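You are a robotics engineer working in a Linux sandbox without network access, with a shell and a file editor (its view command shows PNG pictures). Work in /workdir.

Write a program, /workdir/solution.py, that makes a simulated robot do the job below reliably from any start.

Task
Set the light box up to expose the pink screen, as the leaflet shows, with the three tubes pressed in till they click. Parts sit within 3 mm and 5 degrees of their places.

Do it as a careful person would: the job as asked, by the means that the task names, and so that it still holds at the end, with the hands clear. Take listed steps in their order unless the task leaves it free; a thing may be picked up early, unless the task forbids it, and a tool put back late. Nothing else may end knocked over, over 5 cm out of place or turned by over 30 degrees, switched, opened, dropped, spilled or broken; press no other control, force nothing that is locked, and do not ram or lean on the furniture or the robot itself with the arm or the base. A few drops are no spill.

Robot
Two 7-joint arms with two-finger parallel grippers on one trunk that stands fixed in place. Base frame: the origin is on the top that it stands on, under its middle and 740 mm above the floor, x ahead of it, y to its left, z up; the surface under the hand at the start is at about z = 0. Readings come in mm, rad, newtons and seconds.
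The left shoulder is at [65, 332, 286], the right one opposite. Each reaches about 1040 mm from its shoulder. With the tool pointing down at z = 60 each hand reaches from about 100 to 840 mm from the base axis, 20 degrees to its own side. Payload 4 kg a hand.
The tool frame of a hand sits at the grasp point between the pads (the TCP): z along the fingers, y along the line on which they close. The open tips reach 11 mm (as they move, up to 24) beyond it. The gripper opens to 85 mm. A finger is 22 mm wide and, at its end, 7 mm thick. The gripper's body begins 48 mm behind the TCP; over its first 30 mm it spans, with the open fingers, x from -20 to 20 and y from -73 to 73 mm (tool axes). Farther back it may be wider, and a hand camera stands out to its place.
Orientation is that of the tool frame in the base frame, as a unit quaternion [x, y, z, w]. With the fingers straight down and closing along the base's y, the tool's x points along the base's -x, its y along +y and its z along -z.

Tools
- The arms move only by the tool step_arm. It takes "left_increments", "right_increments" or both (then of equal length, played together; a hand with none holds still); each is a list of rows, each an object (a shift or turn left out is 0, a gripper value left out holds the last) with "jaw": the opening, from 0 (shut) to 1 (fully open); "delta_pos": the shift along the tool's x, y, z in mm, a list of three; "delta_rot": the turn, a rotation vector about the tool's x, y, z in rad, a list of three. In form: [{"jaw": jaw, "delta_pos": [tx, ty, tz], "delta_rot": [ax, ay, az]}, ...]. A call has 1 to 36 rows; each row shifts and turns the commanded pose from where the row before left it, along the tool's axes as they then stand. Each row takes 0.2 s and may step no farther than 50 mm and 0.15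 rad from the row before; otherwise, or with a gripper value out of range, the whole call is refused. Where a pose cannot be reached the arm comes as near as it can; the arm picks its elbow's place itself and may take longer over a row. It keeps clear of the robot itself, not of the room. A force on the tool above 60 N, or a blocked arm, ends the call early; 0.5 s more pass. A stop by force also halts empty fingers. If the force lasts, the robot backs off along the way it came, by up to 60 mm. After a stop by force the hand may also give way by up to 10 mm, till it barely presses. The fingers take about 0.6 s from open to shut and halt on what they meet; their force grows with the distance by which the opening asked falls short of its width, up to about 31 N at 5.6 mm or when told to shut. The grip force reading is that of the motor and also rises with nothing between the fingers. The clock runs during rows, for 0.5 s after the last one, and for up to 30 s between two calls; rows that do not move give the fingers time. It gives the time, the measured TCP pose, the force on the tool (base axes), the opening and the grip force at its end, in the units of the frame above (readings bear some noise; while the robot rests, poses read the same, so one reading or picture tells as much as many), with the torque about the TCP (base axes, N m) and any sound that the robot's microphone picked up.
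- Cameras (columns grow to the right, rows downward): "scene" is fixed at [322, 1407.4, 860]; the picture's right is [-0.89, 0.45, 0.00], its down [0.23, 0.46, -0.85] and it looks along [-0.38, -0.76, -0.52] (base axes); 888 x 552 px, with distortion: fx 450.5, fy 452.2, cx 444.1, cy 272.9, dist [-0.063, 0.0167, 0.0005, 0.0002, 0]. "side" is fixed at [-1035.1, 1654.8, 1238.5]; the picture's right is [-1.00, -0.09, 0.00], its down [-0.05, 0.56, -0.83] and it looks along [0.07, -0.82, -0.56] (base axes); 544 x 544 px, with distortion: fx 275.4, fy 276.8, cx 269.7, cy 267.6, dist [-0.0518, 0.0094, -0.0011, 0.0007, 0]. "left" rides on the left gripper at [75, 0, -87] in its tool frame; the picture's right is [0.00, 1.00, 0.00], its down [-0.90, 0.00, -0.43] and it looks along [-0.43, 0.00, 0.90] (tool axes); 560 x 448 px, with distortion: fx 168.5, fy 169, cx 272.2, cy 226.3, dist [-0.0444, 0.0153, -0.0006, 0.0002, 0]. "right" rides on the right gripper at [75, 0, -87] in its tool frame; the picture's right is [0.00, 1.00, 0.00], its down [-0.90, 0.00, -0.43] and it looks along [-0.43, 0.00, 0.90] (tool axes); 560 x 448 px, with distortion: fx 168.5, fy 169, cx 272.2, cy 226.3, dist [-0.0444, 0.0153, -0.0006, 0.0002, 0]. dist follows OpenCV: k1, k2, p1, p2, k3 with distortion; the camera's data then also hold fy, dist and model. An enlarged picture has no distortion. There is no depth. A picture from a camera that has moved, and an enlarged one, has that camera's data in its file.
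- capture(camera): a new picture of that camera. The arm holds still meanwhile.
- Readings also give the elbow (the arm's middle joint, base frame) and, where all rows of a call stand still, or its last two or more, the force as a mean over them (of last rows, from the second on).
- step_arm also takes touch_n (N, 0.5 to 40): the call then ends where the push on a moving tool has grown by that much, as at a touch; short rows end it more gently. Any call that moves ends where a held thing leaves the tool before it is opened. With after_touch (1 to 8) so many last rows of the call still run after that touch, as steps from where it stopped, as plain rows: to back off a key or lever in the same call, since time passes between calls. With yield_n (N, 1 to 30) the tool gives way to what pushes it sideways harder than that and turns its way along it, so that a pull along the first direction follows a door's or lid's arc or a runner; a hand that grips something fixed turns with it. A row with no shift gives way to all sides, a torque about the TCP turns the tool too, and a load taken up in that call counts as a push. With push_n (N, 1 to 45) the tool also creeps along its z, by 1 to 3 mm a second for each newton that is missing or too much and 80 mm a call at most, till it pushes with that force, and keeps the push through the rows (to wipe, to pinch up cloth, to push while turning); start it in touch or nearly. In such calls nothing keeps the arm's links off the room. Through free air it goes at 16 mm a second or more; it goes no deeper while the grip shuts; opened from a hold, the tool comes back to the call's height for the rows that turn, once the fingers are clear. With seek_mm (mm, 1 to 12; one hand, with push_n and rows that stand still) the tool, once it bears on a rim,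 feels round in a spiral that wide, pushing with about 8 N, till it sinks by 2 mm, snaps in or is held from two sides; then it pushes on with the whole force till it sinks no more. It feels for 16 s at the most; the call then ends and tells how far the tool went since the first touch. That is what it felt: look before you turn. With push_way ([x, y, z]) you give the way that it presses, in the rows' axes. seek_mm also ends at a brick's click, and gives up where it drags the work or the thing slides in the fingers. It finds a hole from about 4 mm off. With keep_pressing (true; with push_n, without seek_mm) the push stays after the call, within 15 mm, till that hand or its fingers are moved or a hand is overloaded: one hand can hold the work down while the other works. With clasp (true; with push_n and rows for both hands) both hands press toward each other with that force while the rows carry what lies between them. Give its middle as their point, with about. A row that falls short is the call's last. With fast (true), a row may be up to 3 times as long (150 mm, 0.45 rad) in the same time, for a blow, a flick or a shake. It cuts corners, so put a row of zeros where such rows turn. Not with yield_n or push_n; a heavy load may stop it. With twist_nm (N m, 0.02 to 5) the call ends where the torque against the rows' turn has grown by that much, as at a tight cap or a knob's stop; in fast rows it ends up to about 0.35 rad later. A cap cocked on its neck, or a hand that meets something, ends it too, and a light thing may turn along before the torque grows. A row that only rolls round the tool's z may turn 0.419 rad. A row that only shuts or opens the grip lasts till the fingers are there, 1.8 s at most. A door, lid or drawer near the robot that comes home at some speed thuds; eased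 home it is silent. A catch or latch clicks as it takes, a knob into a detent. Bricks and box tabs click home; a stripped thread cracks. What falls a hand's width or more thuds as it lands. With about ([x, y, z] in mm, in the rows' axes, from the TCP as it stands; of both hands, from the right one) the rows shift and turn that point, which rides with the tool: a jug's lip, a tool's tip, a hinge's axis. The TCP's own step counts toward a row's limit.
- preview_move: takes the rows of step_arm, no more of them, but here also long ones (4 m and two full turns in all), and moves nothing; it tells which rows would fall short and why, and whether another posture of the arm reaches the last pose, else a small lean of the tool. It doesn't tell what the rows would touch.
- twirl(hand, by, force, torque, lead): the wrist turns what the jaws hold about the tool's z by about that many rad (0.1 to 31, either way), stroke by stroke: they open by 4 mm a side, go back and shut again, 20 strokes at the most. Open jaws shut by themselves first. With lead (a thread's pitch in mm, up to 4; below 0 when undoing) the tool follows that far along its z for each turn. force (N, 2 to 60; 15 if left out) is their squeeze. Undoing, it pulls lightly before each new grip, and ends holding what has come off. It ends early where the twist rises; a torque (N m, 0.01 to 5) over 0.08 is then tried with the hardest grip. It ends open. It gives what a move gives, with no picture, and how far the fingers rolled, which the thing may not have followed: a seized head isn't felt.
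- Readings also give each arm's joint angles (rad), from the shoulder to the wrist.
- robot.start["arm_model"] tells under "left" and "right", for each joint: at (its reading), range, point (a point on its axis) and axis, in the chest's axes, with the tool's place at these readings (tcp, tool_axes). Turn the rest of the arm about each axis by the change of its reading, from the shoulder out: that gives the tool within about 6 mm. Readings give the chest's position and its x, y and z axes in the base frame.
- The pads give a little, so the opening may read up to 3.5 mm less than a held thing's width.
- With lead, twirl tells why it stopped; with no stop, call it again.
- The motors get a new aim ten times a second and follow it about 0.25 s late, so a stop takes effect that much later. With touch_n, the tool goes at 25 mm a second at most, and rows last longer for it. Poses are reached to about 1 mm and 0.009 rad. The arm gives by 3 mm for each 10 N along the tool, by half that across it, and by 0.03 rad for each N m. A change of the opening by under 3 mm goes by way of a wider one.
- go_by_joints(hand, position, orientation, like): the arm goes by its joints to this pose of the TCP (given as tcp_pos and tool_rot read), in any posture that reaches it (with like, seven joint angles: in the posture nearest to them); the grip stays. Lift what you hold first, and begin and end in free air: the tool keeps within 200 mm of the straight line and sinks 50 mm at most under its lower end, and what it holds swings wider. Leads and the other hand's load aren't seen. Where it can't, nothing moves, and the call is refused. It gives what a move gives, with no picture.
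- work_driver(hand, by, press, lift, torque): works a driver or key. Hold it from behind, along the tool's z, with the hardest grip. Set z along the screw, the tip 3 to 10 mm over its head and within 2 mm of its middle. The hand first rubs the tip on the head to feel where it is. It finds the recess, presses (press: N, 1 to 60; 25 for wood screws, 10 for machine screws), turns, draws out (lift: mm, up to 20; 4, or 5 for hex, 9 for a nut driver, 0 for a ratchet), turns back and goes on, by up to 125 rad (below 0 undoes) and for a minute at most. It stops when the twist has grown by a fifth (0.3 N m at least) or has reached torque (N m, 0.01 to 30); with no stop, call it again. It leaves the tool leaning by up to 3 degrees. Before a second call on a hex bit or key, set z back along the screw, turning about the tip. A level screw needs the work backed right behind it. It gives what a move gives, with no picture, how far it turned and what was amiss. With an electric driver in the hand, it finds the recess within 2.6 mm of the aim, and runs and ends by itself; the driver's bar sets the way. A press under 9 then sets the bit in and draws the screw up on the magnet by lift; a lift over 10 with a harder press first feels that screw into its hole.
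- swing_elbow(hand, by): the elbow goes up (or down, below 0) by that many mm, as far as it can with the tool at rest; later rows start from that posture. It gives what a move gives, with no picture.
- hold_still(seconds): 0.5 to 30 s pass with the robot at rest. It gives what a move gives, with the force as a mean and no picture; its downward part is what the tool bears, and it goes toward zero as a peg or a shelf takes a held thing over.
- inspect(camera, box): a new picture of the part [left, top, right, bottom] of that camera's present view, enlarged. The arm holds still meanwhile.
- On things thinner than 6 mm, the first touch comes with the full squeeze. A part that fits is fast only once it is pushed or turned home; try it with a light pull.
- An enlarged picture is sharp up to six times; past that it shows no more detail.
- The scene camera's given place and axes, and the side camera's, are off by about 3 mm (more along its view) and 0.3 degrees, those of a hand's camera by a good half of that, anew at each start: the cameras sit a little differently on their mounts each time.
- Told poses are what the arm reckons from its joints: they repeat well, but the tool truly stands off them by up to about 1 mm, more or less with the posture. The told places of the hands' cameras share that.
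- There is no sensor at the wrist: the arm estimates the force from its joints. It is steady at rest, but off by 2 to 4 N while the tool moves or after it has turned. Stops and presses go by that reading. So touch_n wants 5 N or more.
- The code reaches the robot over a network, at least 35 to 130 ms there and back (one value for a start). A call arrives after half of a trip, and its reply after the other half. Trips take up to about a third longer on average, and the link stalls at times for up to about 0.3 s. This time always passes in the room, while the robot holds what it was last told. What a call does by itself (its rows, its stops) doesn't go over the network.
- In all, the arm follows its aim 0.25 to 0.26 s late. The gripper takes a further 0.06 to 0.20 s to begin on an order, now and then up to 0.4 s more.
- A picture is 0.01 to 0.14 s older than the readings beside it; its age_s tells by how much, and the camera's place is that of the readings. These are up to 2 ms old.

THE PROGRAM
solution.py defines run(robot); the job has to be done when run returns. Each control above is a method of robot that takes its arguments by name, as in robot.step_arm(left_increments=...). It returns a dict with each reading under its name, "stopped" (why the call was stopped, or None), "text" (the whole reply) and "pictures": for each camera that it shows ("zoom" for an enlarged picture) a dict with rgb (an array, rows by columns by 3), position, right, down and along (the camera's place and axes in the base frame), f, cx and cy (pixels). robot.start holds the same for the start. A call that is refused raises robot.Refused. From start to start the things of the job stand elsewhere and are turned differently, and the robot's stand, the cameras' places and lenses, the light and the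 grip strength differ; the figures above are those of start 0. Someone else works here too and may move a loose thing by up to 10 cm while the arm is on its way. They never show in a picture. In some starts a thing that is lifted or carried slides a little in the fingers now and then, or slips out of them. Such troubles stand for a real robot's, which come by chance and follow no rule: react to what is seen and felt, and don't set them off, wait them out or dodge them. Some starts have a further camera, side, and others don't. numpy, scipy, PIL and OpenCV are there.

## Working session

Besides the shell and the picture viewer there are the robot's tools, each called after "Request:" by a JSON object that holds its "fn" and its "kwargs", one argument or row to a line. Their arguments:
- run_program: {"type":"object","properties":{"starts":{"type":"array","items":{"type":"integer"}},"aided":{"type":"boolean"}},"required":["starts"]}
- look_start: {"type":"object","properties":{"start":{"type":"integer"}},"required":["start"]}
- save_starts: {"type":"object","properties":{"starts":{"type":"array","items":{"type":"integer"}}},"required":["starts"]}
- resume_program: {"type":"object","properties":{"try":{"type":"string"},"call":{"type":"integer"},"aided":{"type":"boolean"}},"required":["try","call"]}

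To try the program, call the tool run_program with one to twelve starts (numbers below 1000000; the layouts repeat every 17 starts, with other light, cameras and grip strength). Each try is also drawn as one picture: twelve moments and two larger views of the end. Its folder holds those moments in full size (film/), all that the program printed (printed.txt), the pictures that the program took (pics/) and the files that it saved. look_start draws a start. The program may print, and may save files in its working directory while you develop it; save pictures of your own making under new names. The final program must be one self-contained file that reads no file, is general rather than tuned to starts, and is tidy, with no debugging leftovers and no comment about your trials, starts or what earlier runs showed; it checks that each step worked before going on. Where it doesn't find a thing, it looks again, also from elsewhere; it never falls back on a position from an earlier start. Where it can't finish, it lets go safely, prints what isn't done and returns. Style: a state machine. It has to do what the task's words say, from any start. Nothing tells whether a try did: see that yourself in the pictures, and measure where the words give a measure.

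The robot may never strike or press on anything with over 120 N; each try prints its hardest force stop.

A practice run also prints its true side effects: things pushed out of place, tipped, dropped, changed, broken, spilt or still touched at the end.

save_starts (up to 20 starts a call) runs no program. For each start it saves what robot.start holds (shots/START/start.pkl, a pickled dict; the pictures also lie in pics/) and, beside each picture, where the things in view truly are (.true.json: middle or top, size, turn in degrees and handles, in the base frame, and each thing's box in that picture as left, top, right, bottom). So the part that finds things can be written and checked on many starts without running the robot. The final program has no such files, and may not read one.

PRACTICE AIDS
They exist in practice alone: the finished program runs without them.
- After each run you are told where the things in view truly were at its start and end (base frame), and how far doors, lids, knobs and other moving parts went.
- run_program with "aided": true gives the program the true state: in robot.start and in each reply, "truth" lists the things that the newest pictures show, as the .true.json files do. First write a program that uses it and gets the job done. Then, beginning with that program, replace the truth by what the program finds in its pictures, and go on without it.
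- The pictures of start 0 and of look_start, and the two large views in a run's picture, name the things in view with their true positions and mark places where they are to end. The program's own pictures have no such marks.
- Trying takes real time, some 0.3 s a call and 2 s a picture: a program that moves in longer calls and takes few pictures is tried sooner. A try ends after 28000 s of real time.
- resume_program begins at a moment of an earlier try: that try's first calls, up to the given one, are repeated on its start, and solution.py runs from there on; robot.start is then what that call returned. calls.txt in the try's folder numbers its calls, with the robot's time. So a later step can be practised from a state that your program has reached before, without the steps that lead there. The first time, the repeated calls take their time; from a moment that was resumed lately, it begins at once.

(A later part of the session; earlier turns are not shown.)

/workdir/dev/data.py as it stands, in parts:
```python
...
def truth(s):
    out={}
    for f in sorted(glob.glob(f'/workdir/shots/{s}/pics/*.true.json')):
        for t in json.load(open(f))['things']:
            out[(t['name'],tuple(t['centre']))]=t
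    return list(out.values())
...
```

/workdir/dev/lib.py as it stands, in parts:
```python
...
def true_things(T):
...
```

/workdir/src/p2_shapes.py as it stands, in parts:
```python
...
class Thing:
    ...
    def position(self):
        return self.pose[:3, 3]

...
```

View /tmp/show.png

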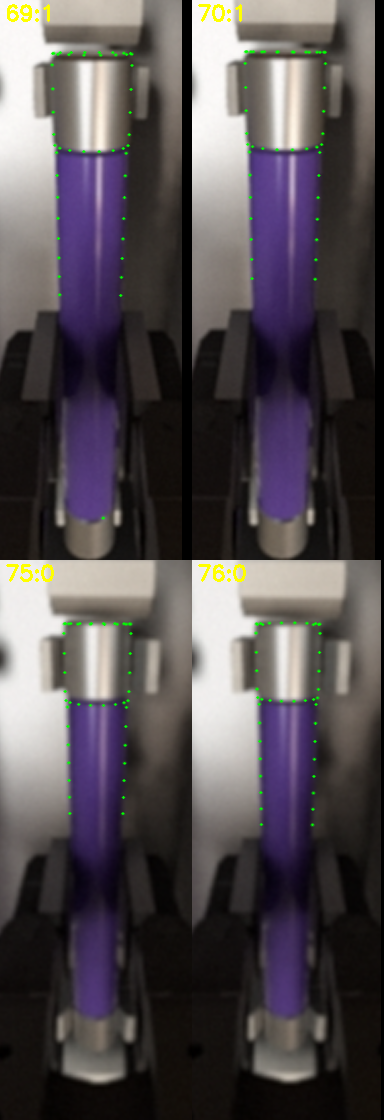

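```bash
cd /workdir
sed -n 215,300p runs/019_start10/log.txt | grep -v "go_b\|held v" | cut -c1-170 | grep -v "^   search.*\(board\|leaflet\|ring\|pad\|screen\|glass\)"; cat /tmp/t5.py; echo; grep -h "held v" runs/01[7-9]*/log.txt | awk '{print}' | python -c "
import sys,re
import numpy as np
for l in sys.stdin:
    m=re.findall(r'\[([^\]]*)\]',l); d=np.array(m[-2].replace(',',' ').split(),float); r=np.array(m[-1].replace(',',' ').split(),float)
    if 'tube' not in l and (abs(d).max()>3 or abs(r).max()>3.5): print(l.strip()[:170])
"
```

```text
   search#68 light box v45-52:  [360.  165.6   0.6] yaw -90.0 tilt 0.6 sc 0.73
   search#73 tube v45-52:  [375.2 312.2  12.3] yaw -0.4 tilt 0.0 sc 0.46 |  [365.2 143.6  11.9] yaw 90.7 tilt 1.4 sc 0.39 |  [409.3 181.8  14.8] yaw 92.3 tilt 6.0 sc 0.26
== choose tube cpu 56
== push tube cpu 61
  377.3 l step 2J [80.0, 545.3, 340.0] F[3.0, 0.6, 1.7] w0.0 q3=0.1 q7=1.5 e696 
  383.2 l step 4 [410.8, 312.1, 152.8] F[-0.8, 1.7, -0.1] w0.0 q3=-0.0 q7=1.5 e686 
   search#77 tube v53-53:  [376.  308.6   8. ] yaw -0.9 tilt -0.6 sc 0.66 |  [355.5 184.1  11.4] yaw 91.0 tilt -0.3 sc 0.54 |  [404.1 189.1  14. ] yaw 89.7 tilt 0.9 sc 0.
  386.4 l step 5 [465.3, 311.0, 77.8] F[-0.4, 0.2, 0.2] w0.0 q3=-0.0 q7=1.5 e643 
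   search#78 tube v54-55:  [357.  307.3  17.5] yaw 2.3 tilt -4.7 sc 0.48
== choose tube cpu 63
== push tube cpu 69
  397.4 l step 2J [465.2, 310.9, 78.4] F[0.8, -0.7, 0.1] w0.0 q3=-0.0 q7=1.5 e644 
  399.4 l step 7 [464.5, 311.4, 250.3] F[0.7, 0.5, -0.9] w0.0 q3=-0.0 q7=1.5 e690 
  405.8 l step 4 [446.4, 280.9, 165.5] F[3.0, 0.4, 1.9] w0.0 q3=0.0 q7=0.1 e680 
   search#79 tube v56-56:  [378.4 307.9  16.8] yaw -0.8 tilt -0.6 sc 0.65
  408.7 l step 3 [444.1, 337.7, 166.5] F[1.7, -1.9, 1.6] w0.0 q3=0.0 q7=0.3 e678 
   search#80 tube v57-57:  [449.1 400.8  16.5] yaw 0.1 tilt 1.4 sc 0.28 |  [355.3 308.8  17.6] yaw 0.1 tilt -2.0 sc 0.27
   search#81 tube v56-57:  [376.8 308.2  12.3] yaw -0.8 tilt -0.9 sc 0.64 |  [444.8 564.   13.9] yaw -0.1 tilt 0.8 sc 0.30 |  [448.6 400.9  18.2] yaw -1.1 tilt 3.7 sc 0.2
== choose tube cpu 73
== push tube cpu 79
  419.0 l step 2J [444.0, 337.3, 166.3] F[1.4, -1.2, 1.0] w0.0 q3=0.0 q7=0.3 e678 
  420.6 l step 4 [443.7, 351.9, 249.9] F[0.9, 1.2, 0.1] w0.0 q3=0.0 q7=0.3 e693 
  426.5 l step 4 [411.4, 308.0, 153.3] F[0.6, 0.2, 1.1] w0.0 q3=-0.0 q7=1.5 e685 
   search#82 tube v58-58:  [375.9 308.5   7.9] yaw -1.3 tilt -0.5 sc 0.64
  429.9 l step 5 [466.9, 306.6, 78.5] F[-0.7, 1.5, 1.1] w0.0 q3=-0.0 q7=1.5 e642 
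   search#83 tube v59-60:  [396.8 165.4  12.6] yaw 90.1 tilt -1.3 sc 0.37 |  [375.  315.   11.6] yaw 0.7 tilt -1.4 sc 0.29
== choose tube cpu 81
== push tube cpu 90
!! TROUBLE no way to get at the tube
== recover tube cpu 90
  443.6 l step 2J [466.9, 306.6, 78.2] F[0.6, 1.4, 0.9] w9.9 q3=-0.0 q7=1.5 e642 
  445.0 l step 4 [466.5, 307.0, 102.4] F[0.8, 0.7, 1.0] w9.9 q3=-0.0 q7=1.5 e653 
  446.0 l step 2 [466.5, 306.6, 148.3] F[0.6, -0.1, -0.6] w9.9 q3=-0.0 q7=1.5 e669 
== survey tube cpu 90
  447.6 l step 5 [466.5, 307.2, 250.6] F[0.9, 1.4, -1.2] w9.9 q3=-0.0 q7=1.5 e689 
  449.2 l step 2J [466.6, 307.2, 250.2] F[0.6, 1.2, -0.6] w85.2 q3=-0.0 q7=1.5 e689 
   search#84 light box v61-68:  [360.4 165.8  -0.4] yaw -89.9 tilt 0.1 sc 0.74
   search#89 tube v61-68:  [375.8 308.1  11.6] yaw -1.1 tilt 1.3 sc 0.62 |  [403.7 166.6  10.8] yaw -90.8 tilt -0.0 sc 0.41 |  [358.  152.7  13.3] yaw 90.6 tilt 0.1 sc 0.
== choose tube cpu 104
== push tube cpu 111
  534.9 l step 2J [80.0, 544.9, 339.9] F[2.0, 0.2, 2.2] w0.0 q3=0.1 q7=1.5 e695 
  540.9 l step 4 [410.7, 307.3, 152.6] F[1.3, 0.5, 0.4] w0.0 q3=-0.0 q7=1.5 e686 
   search#93 tube v69-69:  [375.8 308.5   8.3] yaw -1.0 tilt -0.8 sc 0.63
  544.2 l step 5 [466.7, 306.2, 77.7] F[-0.7, 0.5, 1.3] w0.0 q3=-0.0 q7=1.5 e642 
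   search#94 tube v70-71:  [375.  315.5  11. ] yaw 0.9 tilt -1.7 sc 0.29
   search#95 tube v69-71:  [356.2 309.1  11.4] yaw 4.5 tilt -3.3 sc 0.34 |  [354.3 166.2   8.9] yaw 90.2 tilt 1.3 sc 0.26
== choose tube cpu 114
== push tube cpu 121
  559.0 l step 2J [466.5, 306.9, 77.7] F[0.2, 0.0, 0.5] w0.0 q3=-0.0 q7=1.5 e642 
  561.1 l step 7 [465.7, 306.7, 250.4] F[0.9, -0.3, 0.1] w0.0 q3=-0.0 q7=1.5 e689 
  571.7 l step 4 [499.2, 339.6, 151.3] F[0.5, 1.0, 2.2] w0.0 q3=0.0 q7=-1.4 e657 
   search#96 tube v72-72:  [376.1 307.6   9. ] yaw -1.0 tilt 0.3 sc 0.63
  574.7 l step 3 [443.6, 337.1, 160.8] F[0.8, -0.2, 0.1] w0.0 q3=0.0 q7=-1.3 e678 
   search#97 tube v73-73:  [375.5 307.3   8.7] yaw -1.0 tilt 0.4 sc 0.67
   search#98 tube v72-73:  [375.4 306.8   7.6] yaw -1.3 tilt -0.3 sc 0.68
import sys; sys.path.insert(0,'/workdir/dev')
from lib import *
np.set_printoptions(suppress=True)
def gd(g):
    p=g.pose; z=p[:3,2]; return f'at{(p[:3,3]+z*24).round().astype(int).tolist()} lean{np.degrees(np.arccos(-z[2])):.0f} o{g.opening-g.width:.0f}'
for s in range(17):
    W=world(s); box=[t for t in W if t.shape is BOX][0]; line=f'{s:2d} '
    G={TUBE:[box.pose@shift(0,44,30)],GLASS:[box.pose@shift(z=52)],SCREEN:[box.pose@shift(z=57)],PAD:[box.pose@shift(z=58)],RING:[box.pose@shift(38,0,86)]}
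    for sh in G:
        for t in [t for t in W if t.shape is sh]:
            t0=time.time(); o=[x for x in W if x is not t]
            goals=[(0,p) for g in G[sh] for p in alike_poses(sh,g)]
            pl=plan_move(t,goals,o)
            if pl is None or pl.cost>1.6:
                line+=f'\n     {sh.name}{t.position[:2].round()} '+(f'{pl.hand[0]} c{pl.cost:.1f} {gd(pl.grip)}' if pl else 'NONE')+f' {time.time()-t0:.1f}s'
                if pl is None:
                    p2=plan_move(t,[(0,shift(300,y,300 if 0 else 100)@turn(Z,a)) for y in(-100,100) for a in np.arange(0,6.2,.8)],o); line+=' any: '+(f'{p2.hand[0]} c{p2.cost:.1f} {gd(p2.grip)}' if p2 else 'NONE')
            else: line+=f'{pl.hand[0]}{pl.cost:.1f} '
            if sh is not TUBE and sh is not RING: t.pose=G[sh][0]
    print(line,flush=True)

fit#77 measure_held v[56] screen [ 362.4 -135.1   81.6] yaw 90.0 tilt 1.4 sc 0.77 d [-0.3 -0.8 -8.6] [-1.5  0.   0.1]
fit#81 measure_held v[61] film glass [431.9 380.3  34.8] yaw -90.2 tilt 2.7 sc 0.82 d [-0.3  0.7 -4. ] [ 2.5 -0.3 -0. ]
fit#82 measure_held v[61] film glass [431.9 380.4  34.6] yaw -90.2 tilt 2.6 sc 0.82 d [-0.3  0.7 -4.2] [ 2.4 -0.2  0. ]
fit#84 measure_held v[62] film glass [361.   63.7  81.9] yaw -89.5 tilt 1.2 sc 0.78 d [-0.3  0.3 -3.4] [ 1.4 -0.   0.1]
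fit#135 measure_held v[95] ring [360.7  28.2  86.5] yaw 29.8 tilt 0.7 sc 0.57 d [-0.4  0.  -5.4] [-0.  -0.1  0. ]
fit#123 measure_held v[96] pad [360.5  65.9 109.6] yaw 89.4 tilt 0.1 sc 0.76 d [1.5 0.3 7.7] [ 0.2 -0.1 -0. ]
fit#125 measure_held v[97, 98] pad [359.   61.7  81.3] yaw 89.5 tilt 1.5 sc 0.48 d [-1.6  1.1 -4.2] [0.9 0.9 0. ]
fit#126 measure_held v[97, 98] pad [360.4  60.6  78. ] yaw 89.5 tilt 1.9 sc 0.60 d [-2.7 -0.3 -7.5] [-0.2  1.8  0. ]
fit#105 measure_held v[76] pad [363.  -32.  110.1] yaw 90.1 tilt 0.7 sc 0.76 d [2.2 0.5 7.7] [ 0.2 -0.2 -0. ]
fit#107 measure_held v[77, 78] pad [360.6 -35.9  81.7] yaw 90.2 tilt 1.5 sc 0.51 d [-2.4  1.  -3.5] [1.  1.2 0.2]
fit#108 measure_held v[77, 78] pad [362.1 -37.   78.3] yaw 90.2 tilt 2.0 sc 0.57 d [-3.5 -0.5 -6.9] [-0.1  2.1  0.2]
fit#68 held v[54] film glass [432.7 518.4  33.3] yaw 3.0 tilt 2.0 sc 0.75 d [ 0.8  0.5 -4.3] [1.9 0.2 0.1]
fit#69 held v[54] film glass [432.9 518.4  32.6] yaw 2.9 tilt 1.5 sc 0.78 d [ 1.   0.5 -5. ] [ 1.4  0.1 -0.1]
fit#126 held v[96] ring [360.3 129.2 142.8] yaw -90.2 tilt 0.5 sc 0.63 d [-0.  -0.  -5.5] [ 0.  -0.4 -0. ]
fit#70 held v[52] film glass [496.2 317.6  35.9] yaw 13.6 tilt 2.5 sc 0.80 d [ 0.2  0.3 -3.1] [ 0.8 -0.1 -0.3]
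```

```bash
cd /workdir; cat > /tmp/mv.py <<'E'
import sys; sys.path.insert(0,'/workdir/dev')
from show import *
for d in sorted(glob.glob('/workdir/runs/01[6-9]_start*')):
    s=int(d.split('start')[-1]); T=true_things(truth(s)); F=pickle.load(open(d+'/fits.pkl','rb'))
    # things as known after the first survey = others of the pad board search
    k=[i for i,f in enumerate(F) if f[0]=='pad board'][0]; out=[]
    for n,p in F[k][5]:
        c=[t for t in T if t.shape.name==n]
        if c:
            e=min(np.linalg.norm(t.position[:2]-p[:2,3]) for t in c)
            if e>6: out.append((n,round(e)))
    jumps=[(i,f[0],round(np.linalg.norm(f[1][:2,3]-f[2][:2,3]))) for i,f in enumerate(F) if i>k and len(f[3])<4 and np.linalg.norm(f[1][:2,3]-f[2][:2,3])>10]
    print(d.split('/')[-1],out,jumps)
E
python /tmp/mv.py; grep -n "pad \[360.5  65.9 109.6\]" runs/01*/log.txt | cut -c1-60; grep -n -B1 -A8 "pad \[363.  -32.  110.1\]" runs/01*/log.txt | cut -c1-190
```

```text
016_start0 [] []
017_start1 [] []
017_start2 [] []
017_start3 [] []
017_start4 [] [(54, 'tube', 103), (56, 'tube', 11)]
017_start5 [] [(40, 'tube', 105)]
017_start6 [] []
runs/017_start4/log.txt:404:   fit#123 measure_held v[96] pa
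runs/017_start5/log.txt-337-   fit#104 measure_held v[76] pad [363.5 -34.1 102.1] yaw 90.1 tilt 0.4 sc 0.59 d [ 0.  -0.1 -0.3] [-0.1 -0.2  0. ]
runs/017_start5/log.txt:338:   fit#105 measure_held v[76] pad [363.  -32.  110.1] yaw 90.1 tilt 0.7 sc 0.76 d [2.2 0.5 7.7] [ 0.2 -0.2 -0. ]
runs/017_start5/log.txt-339-   fit#106 align v[76] screen [361.9 -33.8  56. ] yaw -89.8 tilt 0.2 sc 0.93 d [ 0.1 -0.6 -0.7] [-0.  0. -0.]
runs/017_start5/log.txt-340-  446.0 l step 2 [362.0, 3.2, 137.2] F[0.3, 0.5, -0.9] w16.1 q3=-0.9 q7=0.2 e609 
runs/017_start5/log.txt-341-  446.8 l step 1 [362.0, 1.4, 137.8] F[0.4, 3.2, -0.6] w16.1 q3=-0.9 q7=0.2 e608 
runs/017_start5/log.txt-342-  447.6 l step 1 [362.8, 1.7, 136.5] F[-0.2, 1.5, 0.2] w16.1 q3=-0.9 q7=0.2 e607 
runs/017_start5/log.txt-343-  448.4 l step 1 [361.7, 2.4, 137.3] F[0.1, 0.0, -0.4] w16.1 q3=-0.9 q7=0.2 e608 
runs/017_start5/log.txt-344-   fit#107 measure_held v[77, 78] pad [360.6 -35.9  81.7] yaw 90.2 tilt 1.5 sc 0.51 d [-2.4  1.  -3.5] [1.  1.2 0.2]
runs/017_start5/log.txt-345-   fit#108 measure_held v[77, 78] pad [362.1 -37.   78.3] yaw 90.2 tilt 2.0 sc 0.57 d [-3.5 -0.5 -6.9] [-0.1  2.1  0.2]
runs/017_start5/log.txt-346-   fit#109 align v[77, 78] screen [362.  -35.   56.5] yaw -90.0 tilt 0.2 sc 0.93 d [1.2 0.1 0.5] [-0.  -0.  -0.2]Traceback (most recent call last):
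  File "/tmp/mv.py", line 4, in <module>
    s=int(d.split('start')[-1]); T=true_things(truth(s)); F=pickle.load(open(d+'/fits.pkl','rb'))
                                                                        ~~~~^^^^^^^^^^^^^^^^^^^^
FileNotFoundError: [Errno 2] No such file or directory: '/workdir/runs/018_start6/fits.pkl'
```

```bash
cd /workdir; sed -i "s/01\[6-9\]_start/019_start/" /tmp/mv.py; python /tmp/mv.py; grep -n -B8 -A6 "search#40 " runs/017_start5/log.txt | cut -c1-170; python dev/show.py 017_5 104 105 107:1 108:1
```

```text
019_start1 [] []
019_start10 [] [(67, 'tube', 123), (78, 'tube', 19), (79, 'tube', 21), (80, 'tube', 131), (81, 'tube', 117), (83, 'tube', 144), (95, 'tube', 20), (96, 'tube', 20), (97, 'tube', 19)]
019_start13 [] [(109, 'ring', 62)]
019_start2 [] [(124, 'screen', 68)]
019_start6 [] []
019_start7 [] []
132-   plan tube [189.7 264.    7.3] yaw 90.8 tilt 0.0 sc 0.65 right cost 1.9 at [-0.   0.  -5.2] lean 0 open 22.0  [316.9 -35.8  29.7]
133-== approach tube cpu 23
134-  197.5 r step 2J [404.7, -33.7, 120.7] F[-0.3, 0.2, 1.0] w22.4 q3=-1.9 q7=-1.5 e541 
135-  199.5 r step 6 [404.6, -32.8, 260.4] F[-1.1, -1.5, 0.8] w22.4 q3=-1.7 q7=-1.6 e593 
136-  207.8 r go_b 0 [245.4, 264.7, 259.9] F[0.1, 1.0, -0.1] w22.4 q3=-0.0 q7=0.3 e572 
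137-  209.4 r step 5 [244.1, 264.8, 146.6] F[-1.4, 1.2, 0.9] w22.4 q3=-0.0 q7=0.3 e554 
138-   search#39 tube v28-28:  [189.7 263.8  10.3] yaw 91.0 tilt -2.4 sc 0.73
139-  212.7 r step 5 [189.8, 263.3, 71.3] F[0.2, -1.2, 1.2] w22.4 q3=-0.0 q7=0.2 e538 
140:   search#40 tube v29-30:  [ 95.2 218.5  16. ] yaw 136.5 tilt 7.0 sc 0.59
141-== choose tube cpu 24
142-   plan tube [ 95.2 218.5  16. ] yaw 136.5 tilt 7.0 sc 0.65 right cost 0.7 at [ 0.   0.  -5.2] lean 0 open 31  [316.9 -35.8  29.7]
143-== approach tube cpu 24
144-  215.7 r step 2J [189.6, 263.3, 71.1] F[0.6, -0.7, 0.4] w31.2 q3=-0.0 q7=0.2 e538 
145-  222.2 r step 29 [69.6, 167.1, 153.8] F[-1.2, 0.4, 1.6] w31.2 q3=0.5 q7=-1.9 e638 
146-   search#41 tube v31-31:  [ 90.1 221.5  13.7] yaw 144.7 tilt 3.3 sc 0.71
(1120, 944, 3)
```

View /tmp/show.png

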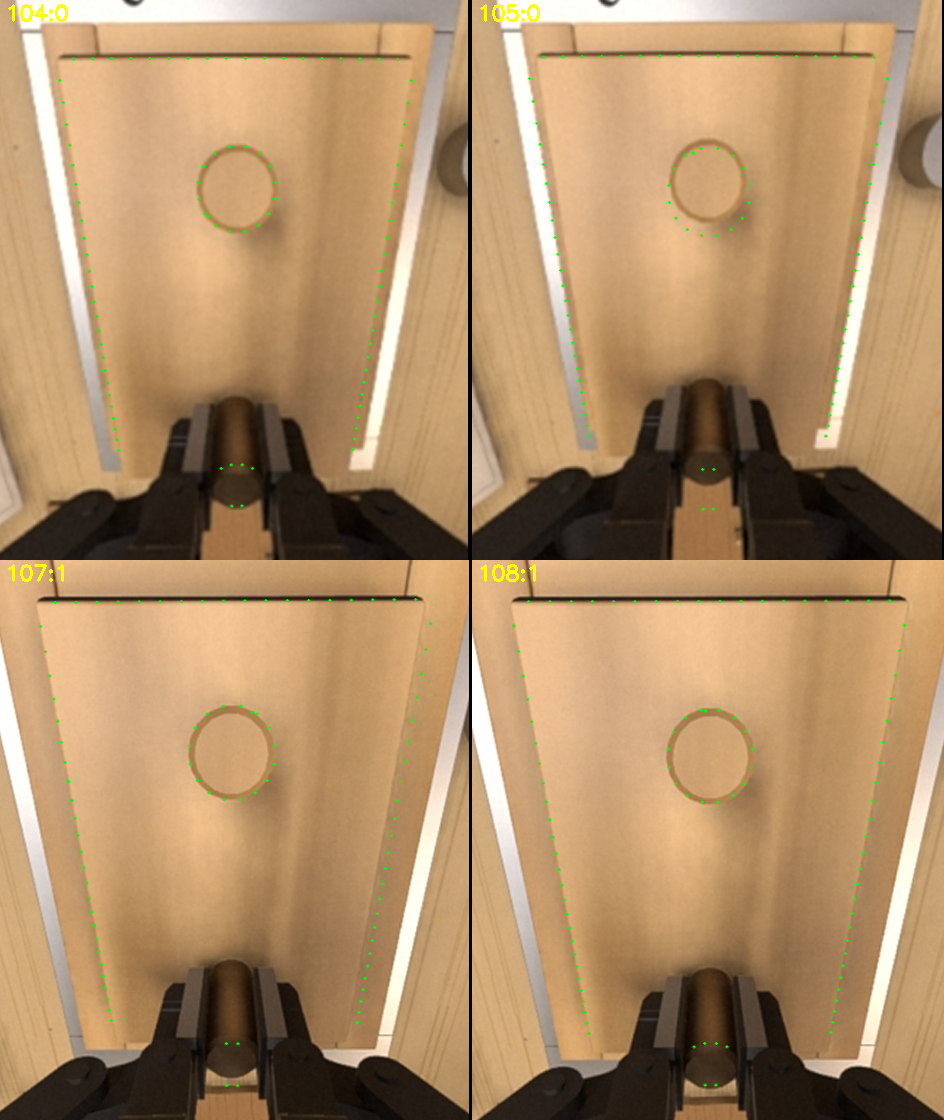

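```bash
cd /workdir; cat runs/019_start6/printed.txt; tail -3 runs/019_start6/calls.txt | cut -c1-300; for d in runs/019_start{1,6,7,13} runs/017_start{3,4,5}; do echo $d; grep "check v" $d/log.txt | grep -v tube | tail -10 | cut -c4-120; done | cut -c1-110 | head -90
```

```text
the tube is in place
the tube is in place
the tube is in place
the film glass is in place
grip: stopped in row 5 (left hand): the held thing left the tool; the commanded pose is now the measured one
the screen is in place
the pad is in place
the ring is in place
seat: the ring stopped short of its seat
the ring is in place
the light box is set up
473 663.1 s inspect
474 664.5 s step_arm
475 673.4 s go_by_joints
runs/019_start1
fit#69 check v[50, 51] light box [361.5  64.9  -0.1] yaw -90.0 tilt 0.3 sc 0.76 d [0.5 0.3 0.5] [ 0.1 -0.1 -0.
fit#70 check v[50, 51] film glass [361.7  65.2  51.6] yaw -90.0 tilt 0.3 sc 0.83 d [0.4 0.  0.3] [-0.1  0.3 -0
fit#84 check v[60, 61] film glass [361.7  65.7  51.9] yaw -89.8 tilt 0.3 sc 0.79 d [ 0.1 -0.2  0.2] [-0.  -0.4
fit#85 check v[60, 61] screen [361.8  65.9  56.4] yaw -89.8 tilt 0.1 sc 0.82 d [ 0.5 -0.5 -0.4] [-0.3  0.   0.
fit#99 check v[70, 71] screen [361.5  65.8  56.3] yaw -89.9 tilt 0.0 sc 0.89 d [ 0.4  0.  -0.1] [ 0. -0.  0.]
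fit#100 check v[70, 71] pad [361.5  66.   57.4] yaw 90.4 tilt 0.0 sc 0.82 d [-0.1  0.1 -0.3] [ 0.2  0.1 -0. ]
fit#114 check v[80, 81] pad [361.7  66.   57.8] yaw 90.3 tilt 0.1 sc 0.75 d [0.4 0.1 0.2] [-0.1  0.  -0. ]
fit#115 check v[80, 81] ring [362.  104.6  86.2] yaw 120.4 tilt 0.2 sc 0.78 d [ 0.5  0.2 -0.1] [ 0.1  0.1 -0. 
fit#129 check v[90, 91] pad [361.2  66.2  57.7] yaw 90.4 tilt 0.1 sc 0.86 d [ 0.2 -0.2  0.4] [-0.  -0.1 -0.1]
fit#130 check v[90, 91] ring [361.1  26.9  86. ] yaw 90.8 tilt 0.1 sc 0.84 d [-0.2  0.3 -1.9] [ 0.2 -0.1  0. ]
runs/019_start6
fit#78 check v[59, 60] light box [360.8 164.6  -0.5] yaw -90.1 tilt 0.3 sc 0.44 d [0.8 0.9 1.1] [ 0.5  0.  -0.
fit#79 check v[59, 60] film glass [360.3 165.4  51.1] yaw -89.9 tilt 0.6 sc 0.78 d [-0.8 -0.2  0.8] [0.2 0.1 0
fit#103 check v[80, 81] film glass [360.2 166.3  52. ] yaw -90.1 tilt 0.3 sc 0.71 d [-0.1 -0.   0.4] [ 0.2 -0.
fit#104 check v[80, 81] screen [361.1 166.8  56.5] yaw -89.7 tilt 0.2 sc 0.82 d [-0.7 -0.1  0.1] [-0.4  0.2  0
fit#118 check v[90, 91] screen [360.9 166.7  56. ] yaw -89.8 tilt 0.2 sc 0.88 d [-0.1 -0.2 -0.2] [-0.1 -0.  -0
fit#119 check v[90, 91] pad [360.8 167.3  57.9] yaw -90.0 tilt 0.1 sc 0.81 d [0.1 0.1 0.1] [ 0.1 -0.2 -0. ]
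fit#133 check v[100, 101] pad [361.  166.8  57.7] yaw -90.1 tilt 0.2 sc 0.84 d [ 0.4  0.  -0.6] [ 0.1 -0.1 -0.
fit#134 check v[100, 101] ring [360.6 129.3  86.5] yaw -89.8 tilt 0.7 sc 0.85 d [ 0.6 -0.1  0.1] [-0.2 -0.3 -0
fit#156 check v[114, 115] pad [360.8 167.9  57.9] yaw -90.0 tilt 0.3 sc 0.72 d [-0.3  0.3 -0.3] [0.  0.1 0.1]
fit#157 check v[114, 115] ring [361.1 206.4  86.1] yaw -90.0 tilt 0.3 sc 0.75 d [-0.3  0.4  0.6] [-0.1 -0.3 -0
runs/019_start7
fit#79 check v[57, 58] light box [361.7 -34.3   0. ] yaw -89.9 tilt 0.1 sc 0.72 d [-0.7  0.4  0.1] [ 0. -0. -0
fit#80 check v[57, 58] film glass [362.  -34.4  52.2] yaw -90.0 tilt 0.2 sc 0.79 d [-0.  -0.2  0.2] [0.2 0.1 0
fit#94 check v[67, 68] film glass [361.8 -35.5  51.8] yaw -90.0 tilt 0.4 sc 0.77 d [ 0.4 -0.2 -0.2] [ 0.2 -0.2
fit#95 check v[67, 68] screen [362.  -35.1  56.3] yaw -89.9 tilt 0.2 sc 0.86 d [ 0.3  0.2 -0.3] [-0.2 -0.1 -0.
fit#109 check v[77, 78] screen [362.4 -34.2  56.8] yaw -89.5 tilt 0.1 sc 0.88 d [ 0.3  0.  -0. ] [0.  0.  0.3]
fit#110 check v[77, 78] pad [362.6 -33.8  58.2] yaw 90.2 tilt 0.3 sc 0.79 d [-0.4  0.3 -0.4] [-0.   0.2  0.1]
fit#124 check v[87, 88] pad [362.9 -33.4  58.2] yaw 90.1 tilt 0.2 sc 0.81 d [ 0.1 -0.2 -0.4] [0. 0. 0.]
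fit#125 check v[87, 88] ring [362.8   5.1  86.7] yaw 90.0 tilt 0.2 sc 0.81 d [ 0.  -0.3  0.2] [ 0.  -0.1  0. ]
fit#139 check v[97, 98] pad [362.3 -34.7  57.2] yaw 90.1 tilt 0.2 sc 0.70 d [-0.3 -0.1 -0.2] [-0.1  0.1  0.1]
fit#140 check v[97, 98] ring [362.  -72.7  85.6] yaw 90.4 tilt 0.4 sc 0.78 d [-0.3 -0.2 -0.5] [ 0.1  0.2 -0. ]
runs/019_start13
fit#76 check v[55, 56] light box [360.3 -35.1  -1.3] yaw -89.9 tilt 0.3 sc 0.66 d [ 0.2 -0.4  0.3] [-0.  -0.1 
fit#77 check v[55, 56] film glass [360.5 -34.9  51.5] yaw -90.0 tilt 0.2 sc 0.78 d [ 0.2 -0.1  0.7] [ 0.5 -0.1
fit#91 check v[65, 66] film glass [360.1 -34.8  51.8] yaw -90.0 tilt 0.3 sc 0.80 d [-0.2  0.2 -0.1] [ 0.2 -0.1
fit#92 check v[65, 66] screen [360.3 -35.   56.5] yaw -90.1 tilt 0.2 sc 0.79 d [-0.6 -0.3 -0.4] [-0.6 -0.   0.
fit#106 check v[75, 76] screen [360.9 -35.1  56.4] yaw -90.0 tilt 0.2 sc 0.74 d [-0.8  1.  -0.5] [0.1 0.1 0.1]
fit#107 check v[75, 76] pad [359.9 -35.3  57.4] yaw -89.8 tilt 0.3 sc 0.69 d [ 0.3 -0.2 -0.5] [-0.3 -0.   0.3]
fit#131 check v[99, 100] pad [360.9 -35.   57.9] yaw -89.8 tilt 0.1 sc 0.77 d [-0.7  0.2 -0.1] [0.2 0.3 0.1]
fit#132 check v[99, 100] ring [361.7 -72.1  85.7] yaw -30.0 tilt 0.3 sc 0.77 d [-0.1  1.  -0.4] [ 0.5  0.1 -0.
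fit#146 check v[109, 110] pad [361.1 -35.6  57.6] yaw -89.7 tilt 0.2 sc 0.70 d [-0.3  0.1  0. ] [ 0.1 -0.   0.
fit#147 check v[109, 110] ring [360.9   3.8  85.6] yaw -89.7 tilt 0.3 sc 0.80 d [-0.3  0.1 -0.4] [-0.   0.4  0
runs/017_start3
fit#91 check v[66, 67] light box [360.5  65.6  -0.8] yaw -90.0 tilt 0.3 sc 0.41 d [-0.7  0.4  0.7] [ 0.  -0.2 
fit#92 check v[66, 67] film glass [360.7  65.2  51.3] yaw -90.3 tilt 0.3 sc 0.75 d [ 0.1  0.1 -0.1] [ 0.1 -0.1
fit#106 check v[76, 77] film glass [361.3  65.7  52.2] yaw -90.3 tilt 0.4 sc 0.72 d [-0.5  0.1  0.3] [ 0.2 -0.
fit#107 check v[76, 77] screen [361.8  66.   56.5] yaw -90.2 tilt 0.1 sc 0.81 d [-0.4  0.3 -0.3] [-0.3 -0.2  0
fit#121 check v[86, 87] screen [361.5  65.6  56.3] yaw -90.3 tilt 0.1 sc 0.91 d [0.2 0.2 0. ] [-0.   0.   0.1]
fit#122 check v[86, 87] pad [362.1  65.8  58.1] yaw -90.4 tilt 0.2 sc 0.74 d [ 0.1  0.2 -0.1] [0. 0. 0.]
fit#136 check v[96, 97] pad [360.8  65.6  58.1] yaw -90.4 tilt 0.2 sc 0.66 d [ 0.1 -0.1 -0.2] [-0.2  0.1 -0. ]
fit#137 check v[96, 97] ring [360.5  27.7  86.2] yaw 29.8 tilt 0.4 sc 0.76 d [-0.3 -0.4 -0.3] [ 0.3  0.3 -0. ]
fit#151 check v[106, 107] pad [361.5  68.1  58.3] yaw -90.3 tilt 0.1 sc 0.74 d [-1.3 -0.2 -0.1] [-0.   0.2  0.
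fit#152 check v[106, 107] ring [361.7 105.3  85.7] yaw -90.1 tilt 0.6 sc 0.76 d [ 0.6 -0.   0.4] [-0.1 -0.8 -0
runs/017_start4
fit#88 check v[68, 69] light box [360.4  64.6  -1. ] yaw -90.1 tilt 0.1 sc 0.55 d [ 0.6 -0.6  0.1] [ 0.1  0.1 
fit#89 check v[68, 69] film glass [360.6  64.9  51.5] yaw -90.0 tilt 0.2 sc 0.78 d [0.3 0.  0.1] [ 0.2 -0.  -0
fit#115 check v[90, 91] film glass [361.4  64.7  51.7] yaw -90.1 tilt 0.1 sc 0.81 d [ 0.1 -0.1  0.5] [-0.1 -0.
fit#116 check v[90, 91] screen [361.5  64.1  56.3] yaw 89.4 tilt 0.1 sc 0.82 d [-0.1 -0.2 -0.3] [ 0.4 -0.1 -0.
fit#133 check v[102, 103] screen [360.5  63.4  56.5] yaw 89.5 tilt 0.1 sc 0.88 d [-0.4  0.4  0.2] [-0.1  0.1  
fit#134 check v[102, 103] pad [361.1  63.3  58.2] yaw 89.6 tilt 0.2 sc 0.78 d [-0.2  0.2  0.1] [-0.1  0.2 -0. 
fit#148 check v[112, 113] pad [360.2  63.8  58. ] yaw 89.8 tilt 0.2 sc 0.75 d [-0.2  0.4  0.1] [-0.2 -0.1  0.3
fit#149 check v[112, 113] ring [360.3 101.3  86.5] yaw 179.8 tilt 0.2 sc 0.74 d [-0.8 -0.4 -0.7] [-0.3  0.4  0
fit#163 check v[122, 123] pad [359.9  63.4  58. ] yaw 90.0 tilt 0.1 sc 0.61 d [-0.   0.3  0.2] [-0. -0.  0.]
fit#164 check v[122, 123] ring [360.1  25.6  85.7] yaw 149.7 tilt 0.3 sc 0.77 d [-0.2 -0.2 -0.4] [0.1 0.4 0. ]
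runs/017_start5
fit#74 check v[56, 57] light box [361.4 -34.   -0.1] yaw -89.8 tilt 0.3 sc 0.56 d [-0.7  0.2  0.3] [-0.1  0.  
fit#75 check v[56, 57] film glass [361.6 -34.8  52. ] yaw -89.8 tilt 0.3 sc 0.78 d [-0.6  0.1  0.2] [ 0.3 -0.1
fit#97 check v[70, 71] film glass [362.  -34.2  52. ] yaw -89.8 tilt 0.3 sc 0.79 d [ 0.4 -0.   0.5] [ 0.1 -0.4
fit#98 check v[70, 71] screen [362.5 -33.7  56.7] yaw -89.8 tilt 0.1 sc 0.83 d [0.4 0.3 0.1] [-0.3  0.1  0. ]
fit#115 check v[82, 83] screen [361.9 -34.9  56.3] yaw -89.9 tilt 0.1 sc 0.86 d [0.  0.5 0.2] [0.2 0.  0.1]
fit#116 check v[82, 83] pad [361.8 -34.8  58. ] yaw 90.2 tilt 0.1 sc 0.77 d [ 0.1 -0.4 -0.3] [-0.2  0.1 -0.1]
fit#130 check v[92, 93] pad [361.6 -34.5  58. ] yaw 90.2 tilt 0.1 sc 0.75 d [ 0.   0.1 -0.2] [0.1 0.  0. ]
fit#131 check v[92, 93] ring [361.7   4.   86.5] yaw 90.4 tilt 0.5 sc 0.79 d [ 0.1 -0.2  0.1] [-0.2 -0.3  0. ]
fit#145 check v[102, 103] pad [362.7 -34.7  57.6] yaw 90.3 tilt 0.3 sc 0.75 d [ 0.  -0.7  0.5] [-0.1  0.  -0.1
fit#146 check v[102, 103] ring [362.6 -73.7  85.2] yaw 90.0 tilt 0.2 sc 0.79 d [-0.8 -0.2 -0.6] [0.6 0.7 0. ]
```

```bash
cd /workdir; tail -32 runs/017_start3/log.txt | cut -c1-150; echo; tail -62 runs/019_start6/log.txt | cut -c1-150 | grep -v search; python -c "
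import json;d=json.load(open('start0/pics/000_scene.json'));print(d.keys())"; ls start0/pics shots/0/pics; python -c "
import json;d=json.load(open('/workdir/shots/0/pics/000_scene.true.json'));print(str(d)[:1500])"
```

```text
  616.2 l step 36 [283.3, 44.0, 149.5] F[3.6, -2.8, -2.3] w38.8 q3=1.0 q7=-0.6 e658 
  619.3 l step 13 [361.6, 104.5, 174.6] F[2.2, -2.5, -1.5] w38.8 q3=1.4 q7=-1.4 e623 
== align ring cpu 59
   fit#143 measure_held v[102] ring [361.4 104.2 146.6] yaw -90.6 tilt 0.1 sc 0.78 d [ 0.1 -0.  -0.3] [0.1 0.3 0. ]
   fit#144 measure_held v[102] ring [361.4 104.  146.3] yaw -90.6 tilt 0.1 sc 0.79 d [ 0.3 -0.  -0.6] [0.  0.3 0. ]
   fit#145 align v[102] pad [361.2  66.3  58.2] yaw -90.3 tilt 0.2 sc 0.76 d [-0.6  0.4  0.1] [-0.  -0.   0.1]
  621.3 l step 1 [361.6, 104.6, 158.9] F[3.4, -1.8, -1.6] w38.8 q3=1.3 q7=-1.4 e617 
   fit#146 measure_held v[103, 104] ring [361.8 104.1 131.4] yaw -90.1 tilt 0.4 sc 0.78 d [-0.   0.1  0.4] [ 0.1 -0.3  0. ]
   fit#147 measure_held v[103, 104] ring [361.8 104.1 131.4] yaw -90.1 tilt 0.4 sc 0.78 d [-0.1  0.1  0.5] [ 0.1 -0.3  0. ]
   fit#148 align v[103, 104] pad [361.6  66.8  58.3] yaw -90.4 tilt 0.3 sc 0.75 d [-0.5  0.5  0.1] [-0.  -0.2 -0. ]
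  623.4 l step 1 [361.1, 105.6, 159.4] F[2.8, -2.2, -1.1] w38.8 q3=1.3 q7=-1.4 e619 
  624.3 l step 1 [362.1, 104.8, 159.0] F[2.9, -1.6, -2.0] w38.8 q3=1.3 q7=-1.4 e618 
  625.1 l step 1 [362.5, 106.0, 158.7] F[1.7, -1.8, -2.2] w38.8 q3=1.3 q7=-1.4 e616 
  625.9 l step 1 [360.9, 104.8, 158.6] F[1.4, -1.4, -2.2] w38.8 q3=1.3 q7=-1.4 e618 
== seat ring cpu 59
  630.1 l step 17 T7 [361.6, 106.5, 113.1] F[1.4, -0.6, -4.2] w38.8 q3=1.2 q7=-1.3 e601 TOUCH
   fit#149 measure_held v[105] ring [361.7 105.9  85.3] yaw -90.1 tilt 0.3 sc 0.62 d [-0.2 -0.1 -0.2] [0.1 0.5 0. ]
   fit#150 measure_held v[105] ring [361.7 105.9  85.2] yaw -90.1 tilt 0.4 sc 0.62 d [-0.2 -0.1 -0.3] [0.1 0.7 0. ]
   misfit [1.1 0.8 0.5]
== release ring cpu 59
  632.5 l step 2J [361.7, 106.3, 113.2] F[1.4, 0.2, -1.7] w51.7 q3=1.2 q7=-1.3 e601 
== check ring cpu 59
  633.8 l step 4 [361.0, 106.4, 137.1] F[-0.4, 0.0, -0.4] w51.7 q3=1.3 q7=-1.4 e612 
  634.8 l step 2 [361.1, 106.9, 183.3] F[0.1, -0.5, -0.1] w51.7 q3=1.4 q7=-1.5 e630 
  636.2 l step 2J [361.1, 107.0, 183.1] F[0.4, 0.1, -0.3] w85.1 q3=1.4 q7=-1.5 e630 
   fit#151 check v[106, 107] pad [361.5  68.1  58.3] yaw -90.3 tilt 0.1 sc 0.74 d [-1.3 -0.2 -0.1] [-0.   0.2  0.1]
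   fit#152 check v[106, 107] ring [361.7 105.3  85.7] yaw -90.1 tilt 0.6 sc 0.76 d [ 0.6 -0.   0.4] [-0.1 -0.8 -0. ]
   misfit [0.5 0.4 0.2]
== choose ring cpu 60
== finish ring cpu 60
  638.8 l step 4 [360.8, 107.5, 260.7] F[0.6, -1.1, -0.2] w85.1 q3=1.5 q7=-1.6 e651 
  646.9 l go_b 0 [149.9, 649.9, 320.1] F[1.3, -1.2, -0.2] w85.1 q3=0.2 q7=0.0 e706 

  616.1 l step 5 [213.8, -235.8, 81.0] F[3.5, 0.2, 0.6] w58.3 q3=-0.0 q7=1.8 e557 
== grip ring cpu 65
  618.4 l step 1 [213.2, -234.8, 67.2] F[3.9, -1.2, -0.6] w58.3 q3=-0.0 q7=1.8 e553 
  619.1 l step 1 [212.5, -234.3, 66.0] F[3.2, 0.2, 0.4] w58.3 q3=-0.0 q7=1.8 e553 
  621.9 l step 11 T6 [212.7, -233.6, 35.1] F[1.0, -2.0, -0.6] w58.3 q3=-0.0 q7=1.8 e539 
  623.0 l step 2J [212.7, -233.7, 35.2] F[0.8, -2.5, 0.0] w41.6 q3=-0.0 q7=1.8 e538 
  624.5 l step 5 [212.8, -233.9, 65.9] F[1.7, -1.0, -3.4] w41.6 q3=-0.0 q7=1.8 e553 
== carry ring cpu 65
   fit#138 held v[105] ring [ 213.7 -233.9   36.6] yaw 0.0 tilt 0.3 sc 0.65 d [ 0.1 -0.1 -0.3] [0.  0.6 0. ]
   fit#139 held v[105] ring [ 214.  -233.9   36.3] yaw 0.0 tilt 0.3 sc 0.65 d [ 0.4 -0.1 -0.7] [0.  0.6 0. ]
  633.8 l step 36 [444.4, 95.6, 147.8] F[-0.8, 0.2, -4.8] w38.8 q3=0.9 q7=-0.4 e620 
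  636.8 l step 12 [361.2, 205.9, 175.3] F[-1.5, -0.8, -3.9] w38.8 q3=1.4 q7=-1.2 e649 
== align ring cpu 66
   fit#140 held v[106] ring [361.  205.8 144.9] yaw -90.1 tilt 1.0 sc 0.77 d [-0.6 -0.1 -1.2] [0.1 0.8 0. ]
   fit#141 held v[106] ring [361.  205.5 144.3] yaw -90.1 tilt 1.2 sc 0.80 d [-0.3 -0.1 -1.9] [0.1 1.  0. ]
   fit#142 align v[106] pad [360.2 167.5  58. ] yaw -90.0 tilt 0.2 sc 0.77 d [-0.7 -0.9  0.3] [-0.   0.   0.1]
  638.6 l step 1 [360.5, 206.8, 161.1] F[-0.7, 0.8, -4.1] w38.8 q3=1.4 q7=-1.2 e649 
  639.4 l step 1 [360.5, 205.2, 161.4] F[-3.7, 0.6, -3.9] w38.8 q3=1.4 q7=-1.2 e648 
  640.1 l step 1 [360.6, 206.4, 161.3] F[-0.2, -0.6, -4.3] w38.8 q3=1.4 q7=-1.2 e648 
   fit#143 held v[107, 108] ring [360.2 205.7 131.4] yaw -90.0 tilt 0.3 sc 0.77 d [-0.   0.2  0.1] [ 0.1 -0.   0. ]
   fit#144 held v[107, 108] ring [360.2 205.8 131.4] yaw -90.0 tilt 0.3 sc 0.77 d [-0.   0.2  0.1] [ 0.1 -0.   0. ]
   fit#145 align v[107, 108] pad [360.9 167.5  58.6] yaw -90.1 tilt 0.3 sc 0.75 d [-0.   0.7  0.6] [-0.  -0.1 -0.1]
  642.1 l step 1 [361.1, 206.3, 160.5] F[-1.1, 1.4, -5.0] w38.8 q3=1.4 q7=-1.2 e647 
  642.8 l step 1 [361.0, 206.3, 162.1] F[-2.4, 0.5, -5.4] w38.8 q3=1.4 q7=-1.2 e648 
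== seat ring cpu 66
  644.3 l step 17 T7 [360.9, 207.4, 155.6] F[0.7, -1.9, -1.0] w38.8 q3=1.4 q7=-1.1 e647 TOUCH
   fit#146 held v[109] ring [360.7 206.8 125.3] yaw -90.5 tilt 0.4 sc 0.68 d [-0.  -0.1 -0.4] [0.  0.5 0. ]
   fit#147 held v[109] ring [360.7 206.6 124.9] yaw -90.5 tilt 0.5 sc 0.70 d [ 0.2 -0.1 -0.8] [0.  0.6 0. ]
  646.6 l step 3 [361.3, 206.6, 171.9] F[0.1, -1.0, -2.1] w38.8 q3=1.4 q7=-1.2 e652 
   misfit [ 1.1 38.9  0.5]
== align ring cpu 66
   fit#148 held v[110] ring [361.2 206.2 141. ] yaw -90.5 tilt 0.2 sc 0.76 d [ 0.2 -0.  -0.1] [ 0.  -0.2 -0. ]
   fit#149 held v[110] ring [361.2 206.  140.9] yaw -90.5 tilt 0.2 sc 0.76 d [ 0.4 -0.1 -0.3] [ 0.  -0.2 -0. ]
   fit#150 align v[110] pad [360.6 167.4  58.5] yaw -90.1 tilt 0.3 sc 0.81 d [ 0.2 -0.3 -0.1] [-0.  0. -0.]
  648.5 l step 1 [360.2, 206.9, 161.9] F[1.3, 0.6, -1.8] w38.8 q3=1.4 q7=-1.2 e650 
  649.2 l step 1 [361.3, 205.6, 162.6] F[1.8, 0.4, -0.9] w38.8 q3=1.4 q7=-1.2 e650 
  650.0 l step 1 [361.0, 206.7, 161.3] F[0.5, -0.8, -1.4] w38.8 q3=1.4 q7=-1.2 e650 
   fit#151 held v[111, 112] ring [361.  205.8 131.2] yaw -90.5 tilt 0.7 sc 0.78 d [-0.1  0.2  0.4] [ 0.1 -0.3  0. ]
   fit#152 held v[111, 112] ring [361.  205.8 131.3] yaw -90.5 tilt 0.7 sc 0.78 d [-0.2  0.2  0.5] [ 0.1 -0.3  0. ]
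   fit#153 align v[111, 112] pad [360.5 167.6  58.2] yaw -90.1 tilt 0.4 sc 0.76 d [-0.2 -0.  -0.3] [-0.  -0.1  0. ]
  651.9 l step 1 [361.0, 206.6, 160.8] F[0.2, -0.7, -1.5] w38.8 q3=1.4 q7=-1.2 e648 
== seat ring cpu 66
  656.1 l step 17 T7 [360.9, 206.8, 115.5] F[0.9, -0.7, -0.7] w38.8 q3=1.2 q7=-1.1 e632 TOUCH
   fit#154 held v[113] ring [360.7 206.   85.5] yaw -90.0 tilt 0.2 sc 0.74 d [-0.1 -0.2 -0.1] [ 0.1  0.4 -0. ]
   fit#155 held v[113] ring [360.7 206.1  85.5] yaw -90.0 tilt 0.3 sc 0.75 d [-0.2 -0.2 -0.1] [ 0.1  0.5 -0. ]
   misfit [0.3 0.4 0.4]
== release ring cpu 66
  658.4 l step 2J [361.0, 206.6, 115.8] F[1.3, -0.8, 1.6] w51.7 q3=1.2 q7=-1.1 e632 
== check ring cpu 66
  659.7 l step 4 [360.6, 207.3, 139.6] F[0.0, 0.5, -0.6] w51.7 q3=1.3 q7=-1.1 e643 
  660.7 l step 2 [360.8, 208.7, 185.4] F[0.7, -0.7, -0.5] w51.7 q3=1.4 q7=-1.2 e660 
  662.0 l step 2J [360.8, 208.8, 185.2] F[0.3, -1.5, -0.7] w85.1 q3=1.4 q7=-1.2 e659 
   fit#156 check v[114, 115] pad [360.8 167.9  57.9] yaw -90.0 tilt 0.3 sc 0.72 d [-0.3  0.3 -0.3] [0.  0.1 0.1]
   fit#157 check v[114, 115] ring [361.1 206.4  86.1] yaw -90.0 tilt 0.3 sc 0.75 d [-0.3  0.4  0.6] [-0.1 -0.3 -0. ]
   misfit [0.7 0.2 0.2]
== choose ring cpu 66
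== finish ring cpu 66
  664.5 l step 3 [361.4, 210.3, 249.9] F[1.3, 0.0, 0.8] w85.1 q3=1.6 q7=-1.4 e674 
  673.4 l go_b 0 [80.0, 545.3, 339.7] F[0.0, 0.2, -0.8] w85.1 q3=0.1 q7=1.5 e696 
dict_keys(['position', 'right', 'down', 'along', 'f', 'cx', 'cy', 'fy', 'dist', 'model', 'age_s'])
shots/0/pics:
000_left.json
000_left.png
000_left.true.json
000_right.json
000_right.png
000_right.true.json
000_scene.json
000_scene.png
000_scene.true.json
000_side.json
000_side.png
000_side.true.json

start0/pics:
000_left.json
000_left.png
000_right.json
000_right.png
000_scene.json
000_scene.png
000_side.json
000_side.png
{'time_s': 0.0, 'things': [{'name': 'framed film glass', 'centre': [398.0, 382.0, 17.0], 'size': [240.0, 170.0, 16.0], 'yaw': -86.0, 'tilt': 0, 'foot_top_z': [9.0, 25.0], 'box': [207, 336, 291, 420]}, {'name': 'coated screen', 'centre': [435.0, -227.0, 21.0], 'size': [189.0, 143.0, 24.0], 'yaw': -87.0, 'tilt': 0, 'foot_top_z': [9.0, 33.0], 'box': [195, 252, 243, 291]}, {'name': 'pressure pad', 'centre': [286.0, -204.0, 43.0], 'size': [146.0, 100.0, 68.0], 'yaw': 104.0, 'tilt': 0, 'foot_top_z': [9.0, 77.0], 'box': [241, 246, 281, 278]}, {'name': 'ring weight', 'centre': [61.0, -139.0, 14.0], 'size': [42.0, 42.0, 28.0], 'yaw': 61.0, 'tilt': 0, 'foot_top_z': [0.0, 28.0], 'box': [317, 254, 330, 266]}, {'name': 'ring weight', 'centre': [215.0, -54.0, 14.0], 'size': [42.0, 42.0, 28.0], 'yaw': -136.0, 'tilt': 0, 'foot_top_z': [0.0, 28.0], 'box': [281, 274, 294, 287]}, {'name': 'lamp tube', 'centre': [167.0, 48.0, 8.0], 'size': [144.0, 16.0, 16.0], 'yaw': -167.0, 'tilt': 0, 'foot_top_z': [0.0, 16.0], 'box': [286, 283, 327, 302]}, {'name': 'lamp tube', 'centre': [135.0, 196.0, 8.0], 'size': [144.0, 16.0, 16.0], 'yaw': 49.0, 'tilt': 1, 'foot_top_z': [0.0, 16.0], 'box': [314, 299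, 339, 329]}, {'name': 'lamp tube', 'centre': [219.0, 374.0, 17.0], 'size': [144.0, 16.0, 16.0], 'yaw': 148.0, 'tilt': 9, 'foot_top_z': [7.0, 26.0], 'box': [287, 348, 338, 357]}, {'name': 'tube board', 'centre': [334.0, 378.0, 12.0], 'size': [260.0, 310.0, 23.0], 'yaw': -86.0, 'tilt': 0, 'foot_top_z': [0.0, 23.0
```

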